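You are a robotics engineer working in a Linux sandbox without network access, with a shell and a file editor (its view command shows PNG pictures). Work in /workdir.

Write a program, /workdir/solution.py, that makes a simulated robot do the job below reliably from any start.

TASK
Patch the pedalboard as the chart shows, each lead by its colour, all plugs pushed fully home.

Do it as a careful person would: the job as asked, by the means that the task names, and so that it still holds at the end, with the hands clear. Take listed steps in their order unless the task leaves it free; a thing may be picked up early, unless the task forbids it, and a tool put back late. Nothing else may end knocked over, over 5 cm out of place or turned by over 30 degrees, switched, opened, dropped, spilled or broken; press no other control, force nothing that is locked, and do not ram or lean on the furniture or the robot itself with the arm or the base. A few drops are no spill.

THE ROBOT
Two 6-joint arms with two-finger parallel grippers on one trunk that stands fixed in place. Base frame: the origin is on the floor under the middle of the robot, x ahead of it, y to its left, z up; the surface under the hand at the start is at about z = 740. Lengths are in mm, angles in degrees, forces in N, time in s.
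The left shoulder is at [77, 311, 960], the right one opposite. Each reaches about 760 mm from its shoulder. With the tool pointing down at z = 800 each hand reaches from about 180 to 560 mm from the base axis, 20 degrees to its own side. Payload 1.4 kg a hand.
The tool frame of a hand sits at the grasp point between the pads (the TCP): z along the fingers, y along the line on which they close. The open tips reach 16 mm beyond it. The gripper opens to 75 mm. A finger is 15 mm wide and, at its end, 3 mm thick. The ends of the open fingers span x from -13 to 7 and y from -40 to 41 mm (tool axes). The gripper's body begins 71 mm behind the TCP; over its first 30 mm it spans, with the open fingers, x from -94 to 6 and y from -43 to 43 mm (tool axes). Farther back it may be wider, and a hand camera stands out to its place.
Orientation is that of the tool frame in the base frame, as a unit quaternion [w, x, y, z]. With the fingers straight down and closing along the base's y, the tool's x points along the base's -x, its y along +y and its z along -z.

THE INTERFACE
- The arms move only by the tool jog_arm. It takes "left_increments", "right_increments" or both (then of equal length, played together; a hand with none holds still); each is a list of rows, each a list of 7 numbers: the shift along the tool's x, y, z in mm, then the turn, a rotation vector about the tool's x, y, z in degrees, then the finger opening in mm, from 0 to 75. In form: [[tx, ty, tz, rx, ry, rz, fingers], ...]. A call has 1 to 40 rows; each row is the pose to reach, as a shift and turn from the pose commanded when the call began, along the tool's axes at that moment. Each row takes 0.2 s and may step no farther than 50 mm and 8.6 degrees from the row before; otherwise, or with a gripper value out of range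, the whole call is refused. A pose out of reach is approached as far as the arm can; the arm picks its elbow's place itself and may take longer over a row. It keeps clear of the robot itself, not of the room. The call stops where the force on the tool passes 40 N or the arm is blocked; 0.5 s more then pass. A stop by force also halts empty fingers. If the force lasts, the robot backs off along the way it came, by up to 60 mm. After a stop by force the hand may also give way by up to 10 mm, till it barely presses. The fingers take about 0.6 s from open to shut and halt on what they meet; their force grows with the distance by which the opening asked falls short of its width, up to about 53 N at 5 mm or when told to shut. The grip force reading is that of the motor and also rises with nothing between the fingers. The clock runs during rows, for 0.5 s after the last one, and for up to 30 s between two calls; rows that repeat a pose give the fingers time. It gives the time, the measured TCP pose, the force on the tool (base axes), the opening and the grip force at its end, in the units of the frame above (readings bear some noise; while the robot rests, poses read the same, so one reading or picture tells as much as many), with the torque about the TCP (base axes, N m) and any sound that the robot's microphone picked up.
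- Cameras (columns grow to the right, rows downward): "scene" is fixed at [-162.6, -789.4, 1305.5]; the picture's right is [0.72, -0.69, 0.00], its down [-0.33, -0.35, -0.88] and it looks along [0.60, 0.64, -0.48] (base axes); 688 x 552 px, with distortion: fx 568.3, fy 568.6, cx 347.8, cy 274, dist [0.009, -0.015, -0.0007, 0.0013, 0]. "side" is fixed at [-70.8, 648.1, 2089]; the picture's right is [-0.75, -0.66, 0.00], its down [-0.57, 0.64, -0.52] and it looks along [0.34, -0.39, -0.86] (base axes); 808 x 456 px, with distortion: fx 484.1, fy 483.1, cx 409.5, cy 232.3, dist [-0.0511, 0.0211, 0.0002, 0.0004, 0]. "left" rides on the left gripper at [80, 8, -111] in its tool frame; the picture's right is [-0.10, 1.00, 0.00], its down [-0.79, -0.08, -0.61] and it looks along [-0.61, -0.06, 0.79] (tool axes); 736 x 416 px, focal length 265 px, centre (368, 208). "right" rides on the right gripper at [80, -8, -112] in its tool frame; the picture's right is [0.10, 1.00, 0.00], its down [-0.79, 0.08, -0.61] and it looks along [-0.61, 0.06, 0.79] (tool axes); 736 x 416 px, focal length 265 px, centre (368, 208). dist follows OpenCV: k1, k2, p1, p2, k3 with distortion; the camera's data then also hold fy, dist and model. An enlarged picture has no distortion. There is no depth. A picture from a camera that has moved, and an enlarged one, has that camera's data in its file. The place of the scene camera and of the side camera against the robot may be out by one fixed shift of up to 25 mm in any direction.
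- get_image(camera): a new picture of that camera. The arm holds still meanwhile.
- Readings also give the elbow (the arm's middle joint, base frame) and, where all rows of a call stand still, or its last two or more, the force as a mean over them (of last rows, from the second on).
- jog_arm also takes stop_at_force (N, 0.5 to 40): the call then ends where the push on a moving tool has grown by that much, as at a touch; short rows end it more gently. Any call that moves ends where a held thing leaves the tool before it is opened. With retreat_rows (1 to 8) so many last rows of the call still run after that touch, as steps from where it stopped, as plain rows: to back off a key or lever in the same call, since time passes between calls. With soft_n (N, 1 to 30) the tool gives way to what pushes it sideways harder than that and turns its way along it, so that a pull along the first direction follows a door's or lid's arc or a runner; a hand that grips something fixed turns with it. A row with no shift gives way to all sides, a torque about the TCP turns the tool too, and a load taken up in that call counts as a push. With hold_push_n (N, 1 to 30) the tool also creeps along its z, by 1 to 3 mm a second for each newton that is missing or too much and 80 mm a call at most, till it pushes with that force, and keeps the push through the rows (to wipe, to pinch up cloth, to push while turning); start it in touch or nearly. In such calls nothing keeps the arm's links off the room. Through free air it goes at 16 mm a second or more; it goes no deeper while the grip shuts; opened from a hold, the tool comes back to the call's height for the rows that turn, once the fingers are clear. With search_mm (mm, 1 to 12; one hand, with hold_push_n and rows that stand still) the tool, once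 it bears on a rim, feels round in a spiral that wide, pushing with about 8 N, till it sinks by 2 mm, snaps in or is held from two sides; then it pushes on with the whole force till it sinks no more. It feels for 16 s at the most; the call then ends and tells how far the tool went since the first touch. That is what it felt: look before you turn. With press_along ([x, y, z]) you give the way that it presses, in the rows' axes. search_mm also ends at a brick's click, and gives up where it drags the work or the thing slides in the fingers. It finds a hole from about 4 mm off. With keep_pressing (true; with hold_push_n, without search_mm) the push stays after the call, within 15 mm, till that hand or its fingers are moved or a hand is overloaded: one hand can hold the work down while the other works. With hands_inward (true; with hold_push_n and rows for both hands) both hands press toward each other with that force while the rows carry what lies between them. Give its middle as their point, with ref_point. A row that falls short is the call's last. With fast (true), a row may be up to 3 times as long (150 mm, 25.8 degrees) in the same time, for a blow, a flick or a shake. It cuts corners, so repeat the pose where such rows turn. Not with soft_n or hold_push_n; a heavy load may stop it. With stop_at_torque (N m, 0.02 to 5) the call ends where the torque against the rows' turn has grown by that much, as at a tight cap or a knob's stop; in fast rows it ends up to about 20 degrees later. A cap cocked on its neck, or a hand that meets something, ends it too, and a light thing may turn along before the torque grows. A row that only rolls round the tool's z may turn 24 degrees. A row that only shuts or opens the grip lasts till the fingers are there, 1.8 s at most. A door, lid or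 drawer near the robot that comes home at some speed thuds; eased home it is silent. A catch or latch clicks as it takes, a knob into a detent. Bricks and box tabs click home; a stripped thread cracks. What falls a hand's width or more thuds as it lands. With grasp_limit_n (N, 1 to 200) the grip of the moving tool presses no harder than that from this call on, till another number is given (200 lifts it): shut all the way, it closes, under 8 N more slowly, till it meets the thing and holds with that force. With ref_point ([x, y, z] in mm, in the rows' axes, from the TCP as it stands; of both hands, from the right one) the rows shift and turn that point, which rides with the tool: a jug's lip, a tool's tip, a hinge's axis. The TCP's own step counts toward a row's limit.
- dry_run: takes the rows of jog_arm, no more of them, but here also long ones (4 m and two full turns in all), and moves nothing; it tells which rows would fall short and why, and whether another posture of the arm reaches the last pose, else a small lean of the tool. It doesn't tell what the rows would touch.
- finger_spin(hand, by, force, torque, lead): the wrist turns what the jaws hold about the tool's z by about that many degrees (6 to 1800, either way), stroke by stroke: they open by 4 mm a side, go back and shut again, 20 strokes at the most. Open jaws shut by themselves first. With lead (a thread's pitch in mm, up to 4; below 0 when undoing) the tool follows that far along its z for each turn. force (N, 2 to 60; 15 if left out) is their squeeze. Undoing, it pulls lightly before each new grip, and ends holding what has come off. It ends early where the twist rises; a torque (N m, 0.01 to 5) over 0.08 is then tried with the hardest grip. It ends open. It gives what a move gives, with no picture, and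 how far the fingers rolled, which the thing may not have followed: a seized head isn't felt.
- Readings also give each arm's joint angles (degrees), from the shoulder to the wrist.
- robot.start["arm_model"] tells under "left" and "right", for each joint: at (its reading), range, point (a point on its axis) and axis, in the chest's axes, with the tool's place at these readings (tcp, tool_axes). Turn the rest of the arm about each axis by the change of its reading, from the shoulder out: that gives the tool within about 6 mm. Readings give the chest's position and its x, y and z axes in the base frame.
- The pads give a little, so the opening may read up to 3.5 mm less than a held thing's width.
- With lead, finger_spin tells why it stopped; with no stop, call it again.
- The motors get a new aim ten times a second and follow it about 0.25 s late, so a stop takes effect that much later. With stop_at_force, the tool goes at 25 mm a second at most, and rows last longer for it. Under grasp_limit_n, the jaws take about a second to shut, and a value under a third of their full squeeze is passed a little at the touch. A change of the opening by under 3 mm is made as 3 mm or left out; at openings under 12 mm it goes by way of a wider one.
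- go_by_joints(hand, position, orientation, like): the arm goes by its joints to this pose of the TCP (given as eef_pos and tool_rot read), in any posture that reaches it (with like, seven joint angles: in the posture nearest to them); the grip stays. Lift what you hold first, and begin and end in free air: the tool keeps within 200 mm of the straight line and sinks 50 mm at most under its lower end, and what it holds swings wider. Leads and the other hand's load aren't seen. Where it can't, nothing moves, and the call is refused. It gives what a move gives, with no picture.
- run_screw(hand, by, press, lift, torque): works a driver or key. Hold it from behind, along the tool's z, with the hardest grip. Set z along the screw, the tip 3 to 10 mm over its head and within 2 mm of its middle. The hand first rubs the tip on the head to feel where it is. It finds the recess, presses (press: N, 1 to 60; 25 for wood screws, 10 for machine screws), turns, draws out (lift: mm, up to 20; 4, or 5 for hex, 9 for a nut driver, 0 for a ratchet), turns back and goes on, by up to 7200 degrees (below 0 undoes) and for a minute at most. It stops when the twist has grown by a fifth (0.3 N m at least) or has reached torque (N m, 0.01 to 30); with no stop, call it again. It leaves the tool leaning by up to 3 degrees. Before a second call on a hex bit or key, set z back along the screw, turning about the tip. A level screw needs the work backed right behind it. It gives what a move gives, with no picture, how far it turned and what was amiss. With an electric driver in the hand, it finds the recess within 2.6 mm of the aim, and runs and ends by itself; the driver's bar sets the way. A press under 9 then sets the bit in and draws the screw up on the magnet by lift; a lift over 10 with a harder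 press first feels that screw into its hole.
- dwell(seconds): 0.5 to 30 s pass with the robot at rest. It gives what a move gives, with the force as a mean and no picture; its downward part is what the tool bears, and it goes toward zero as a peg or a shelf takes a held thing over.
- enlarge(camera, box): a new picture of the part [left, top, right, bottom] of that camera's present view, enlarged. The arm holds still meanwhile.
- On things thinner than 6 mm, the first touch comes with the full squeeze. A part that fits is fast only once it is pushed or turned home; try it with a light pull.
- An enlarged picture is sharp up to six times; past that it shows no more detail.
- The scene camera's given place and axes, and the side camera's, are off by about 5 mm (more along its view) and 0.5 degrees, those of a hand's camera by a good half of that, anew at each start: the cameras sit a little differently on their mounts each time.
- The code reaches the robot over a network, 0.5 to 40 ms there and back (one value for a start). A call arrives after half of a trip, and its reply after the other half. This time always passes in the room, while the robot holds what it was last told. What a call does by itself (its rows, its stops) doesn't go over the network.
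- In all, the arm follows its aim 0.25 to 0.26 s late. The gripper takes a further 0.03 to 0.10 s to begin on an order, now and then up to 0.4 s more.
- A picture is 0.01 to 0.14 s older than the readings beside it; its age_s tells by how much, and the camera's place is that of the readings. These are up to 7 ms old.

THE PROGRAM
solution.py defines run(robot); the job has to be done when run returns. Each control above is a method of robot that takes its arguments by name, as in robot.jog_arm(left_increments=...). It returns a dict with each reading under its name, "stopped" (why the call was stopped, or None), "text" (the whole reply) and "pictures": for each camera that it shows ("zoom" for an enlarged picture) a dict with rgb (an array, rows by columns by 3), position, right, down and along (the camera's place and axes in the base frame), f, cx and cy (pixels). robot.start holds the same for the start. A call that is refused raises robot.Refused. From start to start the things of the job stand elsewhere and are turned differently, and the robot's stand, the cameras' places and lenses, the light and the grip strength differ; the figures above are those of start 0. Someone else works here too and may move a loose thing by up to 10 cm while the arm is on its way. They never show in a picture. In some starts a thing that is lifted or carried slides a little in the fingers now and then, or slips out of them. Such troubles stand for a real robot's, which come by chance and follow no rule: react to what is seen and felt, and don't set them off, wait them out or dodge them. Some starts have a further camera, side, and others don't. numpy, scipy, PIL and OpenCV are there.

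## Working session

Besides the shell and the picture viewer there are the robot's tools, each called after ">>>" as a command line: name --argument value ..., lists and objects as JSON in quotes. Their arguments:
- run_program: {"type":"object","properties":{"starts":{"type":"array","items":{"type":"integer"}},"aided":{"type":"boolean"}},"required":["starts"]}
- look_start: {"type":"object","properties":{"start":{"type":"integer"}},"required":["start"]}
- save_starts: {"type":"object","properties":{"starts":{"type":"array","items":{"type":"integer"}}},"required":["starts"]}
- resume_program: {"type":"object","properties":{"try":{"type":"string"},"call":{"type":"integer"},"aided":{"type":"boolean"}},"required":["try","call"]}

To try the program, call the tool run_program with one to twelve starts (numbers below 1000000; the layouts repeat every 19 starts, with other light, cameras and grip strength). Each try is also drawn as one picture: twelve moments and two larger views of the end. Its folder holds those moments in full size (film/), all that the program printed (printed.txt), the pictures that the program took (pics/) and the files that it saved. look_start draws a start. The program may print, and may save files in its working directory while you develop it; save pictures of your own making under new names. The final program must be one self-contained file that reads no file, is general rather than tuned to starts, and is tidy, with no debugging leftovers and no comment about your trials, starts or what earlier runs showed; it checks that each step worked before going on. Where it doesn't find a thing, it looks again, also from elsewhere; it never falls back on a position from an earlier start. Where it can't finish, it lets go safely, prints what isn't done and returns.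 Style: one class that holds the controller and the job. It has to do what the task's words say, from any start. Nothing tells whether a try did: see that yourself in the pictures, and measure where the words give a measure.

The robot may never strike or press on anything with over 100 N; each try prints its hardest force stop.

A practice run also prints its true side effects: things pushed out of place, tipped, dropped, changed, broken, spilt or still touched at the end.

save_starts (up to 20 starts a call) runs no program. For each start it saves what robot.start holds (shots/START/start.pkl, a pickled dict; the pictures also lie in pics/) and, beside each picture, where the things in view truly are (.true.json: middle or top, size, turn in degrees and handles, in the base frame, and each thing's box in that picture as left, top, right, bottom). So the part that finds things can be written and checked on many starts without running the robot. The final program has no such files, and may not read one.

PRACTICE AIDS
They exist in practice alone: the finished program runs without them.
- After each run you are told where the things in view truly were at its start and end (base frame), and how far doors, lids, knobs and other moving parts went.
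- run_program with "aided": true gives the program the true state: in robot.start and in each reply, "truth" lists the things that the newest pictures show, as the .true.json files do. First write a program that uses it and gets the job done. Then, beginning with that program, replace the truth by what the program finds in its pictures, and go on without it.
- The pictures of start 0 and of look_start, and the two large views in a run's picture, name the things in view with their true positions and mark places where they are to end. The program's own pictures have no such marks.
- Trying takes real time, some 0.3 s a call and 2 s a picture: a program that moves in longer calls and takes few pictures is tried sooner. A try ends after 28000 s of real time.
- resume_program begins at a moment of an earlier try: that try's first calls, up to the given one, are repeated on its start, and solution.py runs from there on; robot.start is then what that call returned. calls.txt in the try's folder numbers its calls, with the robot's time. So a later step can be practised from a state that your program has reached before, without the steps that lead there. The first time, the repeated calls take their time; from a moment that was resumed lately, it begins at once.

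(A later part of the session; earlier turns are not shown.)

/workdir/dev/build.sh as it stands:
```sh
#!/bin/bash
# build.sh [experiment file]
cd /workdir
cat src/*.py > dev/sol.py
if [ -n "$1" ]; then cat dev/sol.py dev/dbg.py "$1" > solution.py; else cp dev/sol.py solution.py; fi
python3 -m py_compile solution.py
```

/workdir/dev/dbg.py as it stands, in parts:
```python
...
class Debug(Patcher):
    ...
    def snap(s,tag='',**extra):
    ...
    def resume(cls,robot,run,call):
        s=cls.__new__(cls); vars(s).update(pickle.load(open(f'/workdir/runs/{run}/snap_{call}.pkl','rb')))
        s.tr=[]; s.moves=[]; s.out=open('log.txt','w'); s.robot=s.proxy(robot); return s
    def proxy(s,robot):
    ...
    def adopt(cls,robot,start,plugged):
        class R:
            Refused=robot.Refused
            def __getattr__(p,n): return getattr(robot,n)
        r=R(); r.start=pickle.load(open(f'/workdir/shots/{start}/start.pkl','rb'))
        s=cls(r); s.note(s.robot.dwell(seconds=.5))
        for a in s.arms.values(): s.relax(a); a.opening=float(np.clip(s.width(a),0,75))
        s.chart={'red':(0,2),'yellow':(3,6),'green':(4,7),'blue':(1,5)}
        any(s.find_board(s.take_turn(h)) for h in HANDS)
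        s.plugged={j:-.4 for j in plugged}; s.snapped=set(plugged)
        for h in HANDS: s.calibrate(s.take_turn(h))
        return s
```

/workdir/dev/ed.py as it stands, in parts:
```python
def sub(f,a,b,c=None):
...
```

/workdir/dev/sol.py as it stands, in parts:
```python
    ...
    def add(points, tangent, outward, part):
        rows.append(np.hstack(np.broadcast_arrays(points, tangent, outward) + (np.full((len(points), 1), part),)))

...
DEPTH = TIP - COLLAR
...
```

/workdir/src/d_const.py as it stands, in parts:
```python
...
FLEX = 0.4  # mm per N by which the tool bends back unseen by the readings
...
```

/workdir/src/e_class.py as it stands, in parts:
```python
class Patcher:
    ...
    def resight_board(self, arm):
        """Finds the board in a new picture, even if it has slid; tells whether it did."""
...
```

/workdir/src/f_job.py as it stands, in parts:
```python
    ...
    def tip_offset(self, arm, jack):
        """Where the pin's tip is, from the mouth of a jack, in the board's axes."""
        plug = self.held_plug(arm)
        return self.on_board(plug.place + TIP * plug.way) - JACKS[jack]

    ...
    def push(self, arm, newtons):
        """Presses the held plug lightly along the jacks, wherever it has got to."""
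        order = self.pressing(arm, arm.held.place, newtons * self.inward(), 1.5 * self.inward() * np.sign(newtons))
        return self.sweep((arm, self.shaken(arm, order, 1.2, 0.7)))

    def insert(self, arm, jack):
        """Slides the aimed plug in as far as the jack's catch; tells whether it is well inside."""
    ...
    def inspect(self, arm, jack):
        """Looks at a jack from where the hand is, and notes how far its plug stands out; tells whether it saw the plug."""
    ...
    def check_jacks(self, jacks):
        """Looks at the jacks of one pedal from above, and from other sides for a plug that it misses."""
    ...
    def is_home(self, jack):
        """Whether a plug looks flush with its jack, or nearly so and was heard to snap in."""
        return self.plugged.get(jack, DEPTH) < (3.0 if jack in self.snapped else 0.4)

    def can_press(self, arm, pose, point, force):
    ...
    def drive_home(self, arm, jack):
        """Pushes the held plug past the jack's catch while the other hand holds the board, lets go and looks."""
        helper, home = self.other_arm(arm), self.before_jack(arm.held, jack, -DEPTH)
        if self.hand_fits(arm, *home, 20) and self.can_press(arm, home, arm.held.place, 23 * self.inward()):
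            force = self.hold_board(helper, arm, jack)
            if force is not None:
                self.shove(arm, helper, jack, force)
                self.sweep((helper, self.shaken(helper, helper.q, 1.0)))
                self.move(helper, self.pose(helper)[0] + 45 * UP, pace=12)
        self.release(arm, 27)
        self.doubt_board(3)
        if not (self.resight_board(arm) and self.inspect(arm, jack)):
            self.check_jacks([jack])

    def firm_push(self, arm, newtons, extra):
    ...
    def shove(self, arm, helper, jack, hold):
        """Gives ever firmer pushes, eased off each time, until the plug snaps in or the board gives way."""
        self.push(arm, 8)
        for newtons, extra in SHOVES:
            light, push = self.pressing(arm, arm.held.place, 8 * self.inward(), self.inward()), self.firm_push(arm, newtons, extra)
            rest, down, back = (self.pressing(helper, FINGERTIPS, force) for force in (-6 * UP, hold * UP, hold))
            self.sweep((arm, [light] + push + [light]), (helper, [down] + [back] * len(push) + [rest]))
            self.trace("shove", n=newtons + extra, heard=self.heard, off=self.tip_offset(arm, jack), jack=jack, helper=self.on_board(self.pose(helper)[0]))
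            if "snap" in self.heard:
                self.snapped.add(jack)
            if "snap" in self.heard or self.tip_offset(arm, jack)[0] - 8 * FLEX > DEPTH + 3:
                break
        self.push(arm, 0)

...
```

```bash
cd /workdir && python3 - <<'E'
import glob,re,collections,numpy as np
first=[];final=[];rows=[]
for run in ('042','048','050','059','068'):
    for f in sorted(glob.glob(f'runs/{run}_*/log.txt')):
        snapped={}; seq=collections.defaultdict(list)
        for l in open(f):
            m=re.match(r"\[(\d+)\] shove n=(\d+) heard=(.*) off=.* jack=(\d)",l)
            if m and 'snap' in m[3]: snapped[int(m[4])]=int(m[2])
            m=re.match(r'\[(\d+)\] inspect jack=(\d) gap=(\S+) share=(\S+)',l)
            if m and float(m[4])>.35 and int(m[2]) in snapped: seq[int(m[2])].append(float(m[3]))
        for j,g in seq.items():
            if len(g)>1:
                first.append(g[0]); final.append(g[-1])
                if g[-1]>0.05 or g[0]>.9: rows.append((f.split('/')[1],j,snapped[j],g))
first,final=np.array(first),np.array(final)
print(len(first))
for a in (first,final): print(np.percentile(a,[0,5,25,50,75,90,95,98,100]).round(2))
for r in rows: print(*r)
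E
grep -n "snapped\|is_home\|setbacks\[jack\]" src/*.py
```

```text
334
[-1.14 -0.8  -0.51 -0.3   0.    0.65  1.11  1.31  1.92]
[-2.77 -0.75 -0.55 -0.44 -0.34 -0.21 -0.06  0.14  1.02]
042_start50 6 21 [0.91, -0.33]
042_start50 7 21 [0.79, 0.09]
042_start52 6 21 [1.26, -0.48]
048_start67 5 25 [-0.48, -0.35, 0.16]
048_start67 4 25 [-0.2, -0.54, 0.06]
048_start71 5 23 [1.15, 0.2]
048_start72 1 23 [1.13, -0.1]
048_start72 0 27 [1.28, -0.44]
048_start78 1 31 [1.18, -0.38]
048_start80 7 25 [1.83, 1.02]
048_start82 7 27 [1.1, -0.31]
048_start82 6 23 [1.15, 0.6]
048_start84 5 25 [1.53, -0.43]
048_start84 4 21 [1.22, -0.54]
048_start89 5 32 [0.93, -0.35, -0.33]
050_start99 7 21 [1.36, -0.45]
050_start99 0 31 [1.58, -0.59]
059_start116 1 29 [1.61, -0.37]
059_start118 2 23 [1.06, -0.56, -0.32]
059_start126 1 21 [0.97, 0.62]
059_start126 6 31 [1.27, 0.23]
059_start126 7 31 [0.68, 0.1]
059_start130 5 27 [1.26, 0.15]
068_start170 5 21 [1.15, -0.62]
068_start178 6 23 [1.82, -0.4]
068_start182 6 27 [-0.39, 0.32, 0.24, 0.14]
068_start182 0 31 [1.92, 0.05, 0.08, -0.08]
src/e_class.py:15:        self.chart, self.plugged, self.snapped = {}, {}, set()
src/f_job.py:699:                self.snapped.discard(jack)
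src/f_job.py:734:    def is_home(self, jack):
src/f_job.py:736:        return self.plugged.get(jack, DEPTH) < (3.0 if jack in self.snapped else 0.4)
src/f_job.py:820:                self.snapped.add(jack)
src/f_job.py:832:        leans = (52, 46, 40, 34, 28, 22, 16) if self.setbacks[jack] > 1 else (40, 46, 34, 28, 22, 16)
src/f_job.py:838:        self.setbacks[jack] += 1
src/f_job.py:843:        arm = arms[(self.setbacks[jack] - 1) % len(arms)]
src/f_job.py:854:            if rise and not self.resight_board(arm) or rise > 20 and self.inspect(arm, jack) and self.is_home(jack):
src/f_job.py:871:            proud = [jack for jack in self.chart[colour] if jack in self.plugged and not self.is_home(jack) and self.setbacks[jack] < 3]
src/f_job.py:917:        return [jack for jack in range(len(JACKS)) if not self.is_home(jack)]
src/f_job.py:936:                self.setbacks[jack] = 0
```

```bash
cd /workdir && cat dev/ed.py; sed -n 1,22p src/e_class.py; sed -n 236,378p src/e_class.py
```

```text
def sub(f,a,b,c=None):
    f='/workdir/src/'+f
    s=open(f).read()
    if c is None:
        assert s.count(a)==1,(a,s.count(a)); s=s.replace(a,b)
    else:
        assert s.count(a)==1,(a,s.count(a))
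        i=s.index(a); j=s.index(b,i); s=s[:i]+c+s[j:]
    open(f,'w').write(s)

class Patcher:
    """The controller of both arms, and the job."""

    def __init__(self, robot):
        self.robot = robot
        self.reading = dict(robot.start)
        self.arms = {hand: self.describe_arm(hand, 18 * n) for n, hand in enumerate(HANDS)}
        # One filter holds, for each arm, the joints' offsets, their drift with posture and their play,
        # and then the board's x, y, z and yaw.
        self.state = np.r_[np.tile(np.r_[np.zeros(12), np.full(6, 0.13)], 2), 0, 0, TABLE, 0]
        spread = np.r_[1.2, 1.5, 1.5, 3, 2.5, 3, np.full(6, DRIFT), np.full(6, 0.08)]
        self.covariance = np.diag(np.r_[spread, spread, 25, 25, 1, 5] ** 2)
        # The two jacks of each colour, how far the plug stands out of each jack that has one, and the jacks heard to snap.
        self.chart, self.plugged, self.snapped = {}, {}, set()
        self.lying = {colour: np.zeros(GROUND.shape[:2], np.float32) for colour in TINTS}
        self.last_seen, self.reached_for = {}, {colour: [] for colour in TINTS}
        self.setbacks, self.heard = Counter(), ""

    # ------------------------------------------------------------ readings and the true pose

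    def describe_arm(self, hand, slot):
            return False
        arm.parked, arm.order = False, q
        return True

    def relax(self, arm):
        """Sets the order to where the arm has got to, so that it stops pressing."""
        if not self.go_by_joints(arm, arm.q):
            arm.order = arm.q
            arm.doubt[:, 0, 0] += (2 * arm.friction) ** 2

    def sweep(self, *tracks, pace=45.0):
        """Like send, with as many rows between the orders as the pace needs and time to come to rest, and rehearsed first."""
        keys = [[arm.order] + list(orders) + [orders[-1]] * 3 for arm, orders in tracks]
        counts = np.max([[row_count(arm, a, b, pace) for a, b in zip(orders, orders[1:])]
                         for (arm, _), orders in zip(tracks, keys)], 0)
        tracks = [(arm, np.vstack([np.linspace(a, b, count + 1)[1:] for a, b, count in zip(orders, orders[1:], counts)]))
                  for (arm, _), orders in zip(tracks, keys)]
        return self.rehearse(*tracks) and self.send(*tracks)

    @staticmethod
    def orders_for(arm, path):
        """Orders that lead these joint readings by the joints' friction."""
        lead, orders = np.clip((arm.order - arm.q) / arm.friction, -1, 1), []
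        for last, q in zip([arm.q] + path, path):
            lead = np.where(np.abs(q - last) > 0.06, np.sign(q - last), 0.7 * lead)
            orders.append(q + lead * arm.friction)
        return orders

    def follow(self, arm, path, pace=25.0, learn=True):
        """Moves through joint readings, and eases off if something holds the arm back; tells whether it got there."""
        start, last_step = arm.q, path[-1] - ([arm.q] + path)[-2]
        if not self.sweep((arm, self.orders_for(arm, path)), pace=pace):
            return False
        stretch = max(0.0, np.linalg.norm((self.pose(arm)[0] - arm.points[0])[:2]) - 400)
        band = arm.friction + 2 * np.sqrt(arm.doubt[:, 0, 0]) + stretch * STRETCH_LAG
        strain = arm.order - arm.q - np.clip(arm.order - arm.q, -band, band)
        if np.linalg.norm(forward(arm, arm.q, True)[2][:3] @ strain) > 12:
            self.trace("held back", strain=strain, place=self.pose(arm)[0])
            self.relax(arm)
            return False
        if learn:
            self.learn_friction(arm, np.sign(last_step) * (np.abs(last_step) > 0.06), arm.q - start, path[-1] - arm.q)
        return True

    @staticmethod
    def learn_friction(arm, lead, moved, short):
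        """A small filter for each joint: how far the order is out of step, and how wide the friction band is."""
        for n in np.flatnonzero(lead):
            if abs(moved[n]) < 0.08 and short[n] * lead[n] < 0:
                continue
            row = np.array([1, lead[n]])
            doubt = arm.doubt[n] + np.diag([0.03, 0.07]) ** 2 * arm.friction[n] ** 2
            noise = arm.friction[n] * (0.25 if abs(moved[n]) > 4 else 0.1)
            gain = doubt @ row / (row @ doubt @ row + noise ** 2)
            step = gain * np.clip(arm.order[n] - arm.q[n] - lead[n] * arm.friction[n], -4, 4)
            arm.order[n] -= step[0]
            arm.friction[n] = np.clip(arm.friction[n] + step[1], 0.1, 6)
            arm.doubt[n] = doubt - np.outer(gain, row @ doubt)

    def joints_for(self, arm, place, axes, margin=1.0):
        """The joint readings at which the tool truly has that pose, or None."""
        q = inverse(arm, place, axes)
        if q is None:
            return None
        q = q - self.joint_error(arm, play=0)
        q = q - self.joint_error(arm, play=np.clip(arm.play + (q - arm.q) / 0.4, -1, 1)) + self.joint_error(arm, play=0)
        room = np.minimum(q - arm.limits[:, 0], arm.limits[:, 1] - q) - arm.friction
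        read, read_axes = forward(arm, q)
        stand = min(off_stand(place + axes @ arm.eye) + 8, off_stand(read + read_axes @ arm.eye))
        return q if min(room.min(), stand / 2) >= margin else None

    @staticmethod
    def bearing(arm, place):
        return heading(place - arm.points[0])

    def line(self, arm, place, axes, spacing=20.0, start=None):
        """Joint readings along a straight move of the tool that turns the way the wrist allows, or None."""
        here, here_axes = start or self.pose(arm)
        first, last = self.bearing(arm, here), self.bearing(arm, place)
        swing = wrap(yaw_of(axes) - last) - wrap(yaw_of(here_axes) - first) + wrap(last - first)
        rest = turn_of(turn(-swing * UP) @ axes @ here_axes.T)
        count = int(max(np.linalg.norm(place - here) / spacing, (abs(swing) + np.linalg.norm(rest)) / 6)) + 1
        path = [self.joints_for(arm, here + (place - here) * s, turn(swing * s * UP) @ turn(rest * s) @ here_axes, -1.0)
                for s in np.linspace(0, 1, count + 1)[1:]]
        return None if any(q is None for q in path) else path

    def through(self, arm, poses, spacing=30.0):
        """Joint readings along straight moves through these poses, or None if the arm cannot go that way."""
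        path, start = [], self.pose(arm)
        for pose in poses:
            leg = self.line(arm, *pose, spacing, start)
            if leg is None:
                return None
            path, start = path + leg, pose
        return path if self.rehearse((arm, self.orders_for(arm, path))) else None

    def pass_through(self, arm, poses, pace):
        path = self.through(arm, poses, 0.9 * pace)
        return path is not None and self.follow(arm, path, pace)

    def tow(self, arm, poses, pace):
        """Like pass_through, but in short calls, so that a cable that is caught holds the arm back before it drags anything."""
        path, count, width = self.through(arm, poses, 0.9 * pace), round(32 / pace), self.width(arm)
        return path is not None and all(self.follow(arm, path[n:n + count], pace) and self.width(arm) > 0.6 * width
                                        for n in range(0, len(path), count))

    def move(self, arm, place, axes=None, pace=20.0):
        return self.pass_through(arm, [(place, self.pose(arm)[1] if axes is None else axes)], pace)

    def settle(self, arm, place, axes, tolerance, loose, point=np.zeros(3), tries=4, learn=True):
        """Corrects the pose until a point of the tool is within tolerance of its goal, or three times that along loose.

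        The last small steps are left to the wrist, whose joints stick less than the arm's.
        """
        goal, weight = place + axes @ point, np.diag([1, 1, 1, 0.4, 0.4, 0.4])
        weight[:3, :3] -= 0.67 * np.outer(loose, loose)
        for attempt in range(tries + 1):
            here, here_axes, jac = forward(arm, arm.q + self.joint_error(arm), True)
            miss = weight @ np.r_[goal - here - here_axes @ point, turn_of(axes @ here_axes.T)]
            if attempt == tries or (np.linalg.norm(miss[:3]) < tolerance and np.linalg.norm(miss[3:]) < 0.7):
                break
            jac[:3] += np.radians(np.cross(jac[3:].T, here_axes @ point)).T
            jac, cost = weight @ jac, np.array([1, 3, 3, 0.1, 0.1, 0.1])
            step = np.linalg.solve(jac.T @ jac + np.diag(cost), jac.T @ miss)
            cost[:3] += 1e4 * (np.abs(step[:3]) < 0.17)
            if not self.follow(arm, [arm.q + np.linalg.solve(jac.T @ jac + np.diag(cost), jac.T @ miss)], 12, learn):
                break
        self.trace("settle", tries=attempt, miss=miss)

    def pressing(self, arm, point, force, advance=np.zeros(3)):
        """The order under which a point of the tool, moved on by advance, presses with a force against the joints' yield."""
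        q = arm.q + self.joint_error(arm)
        return arm.q + np.linalg.solve(forward(arm, q, True)[2], np.r_[advance, 0, 0, 0]) + yield_of(arm, q, point, force)

    @staticmethod
    def shaken(arm, order, *sizes):
        """Orders that circle round one order, so that the joints' friction leaves no side load."""
        return [order] + [order + size * arm.friction * signs for size in sizes for signs in SHAKE] + [order]

    def grip(self, arm, opening):
        if opening != arm.opening:
            arm.opening = float(opening)
            self.send((arm, [arm.order] * 3))
```

```bash
cd /workdir && python3 - <<'E'
import sys; sys.path.insert(0,'dev')
from ed import sub
sub('e_class.py','''        # The two jacks of each colour, how far the plug stands out of each jack that has one, and the jacks heard to snap.
        self.chart, self.plugged, self.snapped = {}, {}, set()
''','''        # The two jacks of each colour, how far the plug stands out of each jack that has one,
        # and how often it has been pushed since it was heard to snap in.
        self.chart, self.plugged, self.snapped = {}, {}, Counter()
''')
sub('f_job.py','self.snapped.discard(jack)','self.snapped[jack] = 0')
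sub('f_job.py','''        """Whether a plug looks flush with its jack, or nearly so and was heard to snap in."""
        return self.plugged.get(jack, DEPTH) < (3.0 if jack in self.snapped else 0.4)
''','''        """Whether a plug looks flush with its jack, or nearly so although it has snapped in and been pushed twice more."""
        return self.plugged.get(jack, DEPTH) < (3.0 if self.snapped[jack] > 2 else FLUSH)
''')
sub('f_job.py','''        if not (self.resight_board(arm) and self.inspect(arm, jack)):
            self.check_jacks([jack])
''','''        if not (self.resight_board(arm) and self.inspect(arm, jack)) or FLUSH < self.plugged[jack] < 3:
            self.check_jacks([jack])
''')
sub('f_job.py','''        """Gives ever firmer pushes, eased off each time, until the plug snaps in or the board gives way."""
        self.push(arm, 8)
''','''        """Gives ever firmer pushes, eased off each time, up to one more than makes the plug snap in, or till the board gives way."""
        self.push(arm, 8)
        heard = ""
''')
sub('f_job.py','''            if "snap" in self.heard:
                self.snapped.add(jack)
            if "snap" in self.heard or self.tip_offset(arm, jack)[0] - 8 * FLEX > DEPTH + 3:
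                break
''','''            seated, heard = "snap" in heard, heard + self.heard
            if seated or self.tip_offset(arm, jack)[0] - 8 * FLEX > DEPTH + 3:
                break
        self.snapped[jack] += "snap" in heard or self.snapped[jack] > 0
''')
sub('d_const.py','''SHAKE =''','''FLUSH = 0.25  # mm by which a plug that is fully home may seem to stand out
SHAKE =''')
E
sed -i 's/s.snapped=set(plugged)/s.snapped=Counter({j:1 for j in plugged})/' dev/dbg.py
python3 - <<'E'
s=open('/workdir/dev/dbg.py').read()
s=s.replace("s.tr=[]; s.moves=[]; s.out=open('log.txt','w'); s.robot=s.proxy(robot); return s","s.snapped=Counter(s.snapped); s.tr=[]; s.moves=[]; s.out=open('log.txt','w'); s.robot=s.proxy(robot); return s")
open('/workdir/dev/dbg.py','w').write(s)
E
sed -n 628,642p src/f_job.py; cat tmp/full.py; cat tmp/sheet.py; cat tmp/sum.py; sed -n 1,400p runs/068_start182/log.txt >/dev/null; grep -n "SNAP\|tug \|plan \|lay \|located\|picked" runs/068_start182/log.txt | cut -c1-170 | sed -n 18,75p
```

```text
                    curl = np.sign(np.cross(plug.way, others[0] - plug.place)[2])
                    cost += 6 * (curl * (JACKS[sum(jacks) - jack, 1] - JACKS[jack, 1]) < 0)
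                    boot = self.from_board([JACKS[jack, 0] + BOOT - COLLAR, JACKS[jack, 1], RADIUS])
                    away, way = np.linalg.norm(others[0] - boot), unit(others[0] - boot)
                    left = boot + min(away, 270) * way
                    cost += (40 * self.crowding(self.footprint(left, way, range(-40, 41, 10), (0, 20)), plug.colour)
                             + 3 * (not self.in_the_open(left, way)) - min(away, 330) / 40)
                options.append((cost, arm, plug, lean, jack))
        return cheapest(options)

    def tip_offset(self, arm, jack):
        """Where the pin's tip is, from the mouth of a jack, in the board's axes."""
        plug = self.held_plug(arm)
        return self.on_board(plug.place + TIP * plug.way) - JACKS[jack]

def run(robot):
    d=Debug(robot); d.cap=4000
    try: d.run()
    finally: d.save()
"""sheet.py run t0 t1 [n] [kind]: contact sheet of a clean run's pictures between two robot times."""
import sys,glob,re,cv2,numpy as np
run,t0,t1=sys.argv[1],float(sys.argv[2]),float(sys.argv[3]); n=int(sys.argv[4]) if len(sys.argv)>4 else 12
kind=sys.argv[5] if len(sys.argv)>5 else 'all'
calls=[l.split() for l in open(f'runs/{run}/calls.txt')]
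pc=[(int(c[0]),float(c[1])) for c in calls if c[3] in('get_image','enlarge')]
fs=sorted(glob.glob(f'runs/{run}/pics/*.png'),key=lambda f:int(f.split('/')[-1].split('_')[0]))
fs=[f for f in fs if int(f.split('/')[-1].split('_')[0])>0]
print(len(pc),len(fs))
fs=fs[len(fs)-len(pc):]
sel=[(c,t,f) for (c,t),f in zip(pc,fs) if t0<=t<=t1 and (kind=='all' or (kind=='zoom')==('zoom' in f))]
print(len(sel),[(c,int(t)) for c,t,f in sel])
sel=[sel[i] for i in sorted(set(np.linspace(0,len(sel)-1,n).round().astype(int)))]
W=420 if n>6 else 640; cols=3 if n>6 else 2; ims=[]
for c,t,f in sel:
    im=cv2.resize(cv2.imread(f),(W,W*416//736),interpolation=cv2.INTER_AREA); cv2.putText(im,f'{c} {t:.0f}s {f.split("_")[-1][:-4]}',(4,16),0,.5,(0,0,255),2); ims.append(im)
while len(ims)%cols: ims.append(ims[0]*0)
cv2.imwrite('tmp/v.jpg',np.vstack([np.hstack(ims[i:i+cols]) for i in range(0,len(ims),cols)]))
import sys,re,glob
for r in sorted(glob.glob(f'/workdir/runs/{sys.argv[1]}')):
    out=[]
    for l in open(r+'/log.txt'):
        n=re.match(r'\[(\d+)\] (.*)',l)
        if not n: continue
        c,t=n.groups()
        def g(k): 
            m=re.search(k+r'=(\S+)',t); return m.group(1) if m else ''
        if t.startswith('SNAP locate'): out.append(f"\n   {c}:L-{t.split(chr(39))[3][0]}")
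        elif t.startswith('plan'): out.append(f"plan({g('hand')[0]},{g('lean')},j{g('jack')})")
        elif t.startswith('picked'): out.append(f"pick{'+' if g('sense')=='1' else '-'}w{float(g('w')):.0f}{'P' if g('pinned')=='True' else ''}")
        elif t.startswith('lay '): out.append('lay')
        elif t.startswith('trail'): out.append('TRAIL')
        elif t.startswith('stage'): out.append('stage')
        elif t.startswith('tug '): out.append('TUG')
        elif t.startswith('tugging'): out.append('w'+g('w'))
        elif t.startswith('SNAP push_home'): out.append(f'{c}:PH'+t[-2])
        elif t.startswith('SNAP drive_home'): out.append('D'+t.split("'")[3][0])
        elif t.startswith('aim'): out.append('a') if out[-1][-1]!='a' else out.append(out.pop()+'a')
        elif t.startswith('enter'): out.append('e') if out[-1][-1]!='e' else out.append(out.pop()+'e')
        elif t.startswith('shove'):
            if re.match(r'[\d.]+$',out[-1]): out.pop()
            out.append(g('n')+('!' if 'snap' in t else ''))
        elif t.startswith('inspect'): out.append(f"j{g('jack')}={float(g('gap')):.0f}"+('?' if float(g('share'))<.35 else ''))
        elif t.startswith('stop'): out.append(f'{c}:STOP')
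        elif t.startswith('held back'): out.append(f'{c}:HELD')
        elif t.startswith('no way'): out.append('noway')
        elif t.startswith('refused'): out.append(f'{c}:REFUSED')
        elif t.startswith('examine found=None'): out.append('x')
        elif t.startswith('guess'): out.append('guess')
        elif t.startswith('located'): out.append(f"n{t.count('array')}")
        elif t.startswith('NOTE') and 'snap' not in t: out.append(f'{c}:'+t[5:40])
    print('==',r.split('/')[-1],' '.join(out))
250:[472] SNAP drive_home {'hand': 'left', 'jack': 1}
285:[513] SNAP locate {'colour': 'yellow'}
291:[523] located colour=yellow plugs=[(array([ 484., -431.,  747.]), -168), (array([ 491., -472.,  748.]), -171)] over=set()
303:[549] picked w=12.8 F=[-2.4  1.4  1.3] place=[ 1.5  -0.   11.07] way=[ 0.94 -0.   -0.34] sense=-1 lean=20 pinned=False
304:[555] lay touch=[ 440.   -544.48  747.07] way=75.0
305:[628] SNAP locate {'colour': 'yellow'}
311:[635] located colour=yellow plugs=[(array([ 452., -317.,  746.]), -167), (array([ 519., -226.,  749.]), 96)] over=set()
323:[655] picked w=12.8 F=[-1.5  0.2  3. ] place=[ 0.82  0.   11.68] way=[ 0.87 -0.   -0.49] sense=-1 lean=30 pinned=False
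324:[661] lay touch=[ 440.   -544.48  747.07] way=75.0
325:[740] SNAP locate {'colour': 'yellow'}
331:[747] located colour=yellow plugs=[(array([ 488., -247.,  740.]), 159), (array([ 511., -223.,  748.]), 103)] over=set()
343:[773] picked w=12.9 F=[-5.  -0.1  0.8] place=[0.18 0.   9.31] way=[ 1. -0.  0.] sense=-1 lean=0 pinned=False
344:[779] lay touch=[ 340.   -454.48  747.07] way=105.0
345:[852] SNAP locate {'colour': 'yellow'}
351:[859] located colour=yellow plugs=[(array([ 263., -132.,  750.]), 107), (array([ 285., -128.,  748.]), 85)] over=set()
363:[887] picked w=0.0 F=[-2.4 -0.3 23.3] place=[-3.48  0.   18.69] way=[-1.    0.   -0.08] sense=1 lean=0 pinned=False
364:[891] SNAP locate {'colour': 'yellow'}
387:[931] located colour=yellow plugs=[(array([ 276., -121.,  754.]), 94)] over=set()
399:[964] picked w=26.1 F=[ 1.  -1.7 -2.6] place=[2.05 0.   9.5 ] way=[ 0.92  0.   -0.4 ] sense=-1 lean=30 pinned=False
400:[968] SNAP locate {'colour': 'yellow'}
416:[1021] located colour=yellow plugs=[(array([ 286., -107.,  748.]), 89)] over=set()
418:[1029] tug hand=right place=[ 272.83 -256.5   744.  ] yaw=72.51 loose=63.29
425:[1078] SNAP locate {'colour': 'yellow'}
431:[1084] located colour=yellow plugs=[(array([246.,  -5., 754.]), 121), (array([263.,  -4., 754.]), 116)] over={'blue'}
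447:[1100] plan hand=right colour=yellow lean=14 jack=6
450:[1105] SNAP locate {'colour': 'yellow'}
457:[1123] located colour=yellow plugs=[(array([248.,  -4., 753.]), 119)] over={'blue'}
458:[1124] plan hand=right colour=yellow lean=18 jack=6
467:[1146] SNAP locate {'colour': 'yellow'}
473:[1153] located colour=yellow plugs=[(array([239.,  -6., 751.]), 123), (array([257.,  -7., 750.]), 118)] over={'blue'}
487:[1177] SNAP locate {'colour': 'yellow'}
493:[1184] located colour=yellow plugs=[(array([248., -12., 750.]), 128), (array([230., -14., 751.]), 132)] over=set()
495:[1189] tug hand=right place=[272.84 -97.95 744.  ] yaw=-262.87 loose=94.62
502:[1248] SNAP locate {'colour': 'yellow'}
508:[1254] located colour=yellow plugs=[(array([ 198., -104.,  754.]), 133), (array([266., -65., 753.]), 103)] over=set()
509:[1255] plan hand=right colour=yellow lean=18 jack=6
521:[1282] picked w=12.7 F=[-0.4 -1.   1. ] place=[-3.03 -0.   13.13] way=[-0.95 -0.    0.31] sense=1 lean=18 pinned=False
522:[1287] SNAP plug_in {'hand': 'right', 'jack': 6}
550:[1351] SNAP drive_home {'hand': 'right', 'jack': 6}
578:[1396] SNAP locate {'colour': 'yellow'}
582:[1405] located colour=yellow plugs=[(array([178.,  -7., 749.]), 100)] over=set()
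629:[1461] tug hand=right place=[ 225.73 -135.73  744.  ] yaw=-253.93 loose=129.38
631:[1467] SNAP locate {'colour': 'yellow'}
635:[1473] located colour=yellow plugs=[(array([183., -18., 754.]), 98)] over=set()
681:[1528] tug hand=right place=[ 235.67 -181.17  744.  ] yaw=-261.78 loose=168.42
683:[1533] SNAP locate {'colour': 'yellow'}
687:[1539] located colour=yellow plugs=[(array([184., -17., 753.]), 99)] over=set()
759:[1620] tug hand=right place=[ 234.47 -179.08  744.  ] yaw=-73.64 loose=165.75
768:[1649] SNAP locate {'colour': 'yellow'}
772:[1654] located colour=yellow plugs=[(array([184., -16., 753.]), 102)] over=set()
847:[1738] tug hand=right place=[ 225.19 -128.89  744.  ] yaw=74.95 loose=117.69
854:[1794] SNAP locate {'colour': 'yellow'}
858:[1799] located colour=yellow plugs=[(array([286., -67., 754.]), 64)] over=set()
860:[1804] tug hand=right place=[ 263.45 -194.4   744.  ] yaw=81.91 loose=136.68
868:[1855] SNAP locate {'colour': 'green'}
874:[1861] located colour=green plugs=[(array([ 267., -549.,  749.]), 148), (array([ 287., -512.,  752.]), 148)] over=set()
886:[1889] picked w=12.8 F=[-0.2  0.8  2.7] place=[ 0.71  0.   11.13] way=[ 0.94 -0.   -0.34] sense=-1 lean=20 pinned=False
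887:[1895] lay touch=[ 440.   -512.52  747.07] way=75.0
```

```bash
cd /workdir && bash dev/build.sh tmp/full.py
```

```text
(no output)
```

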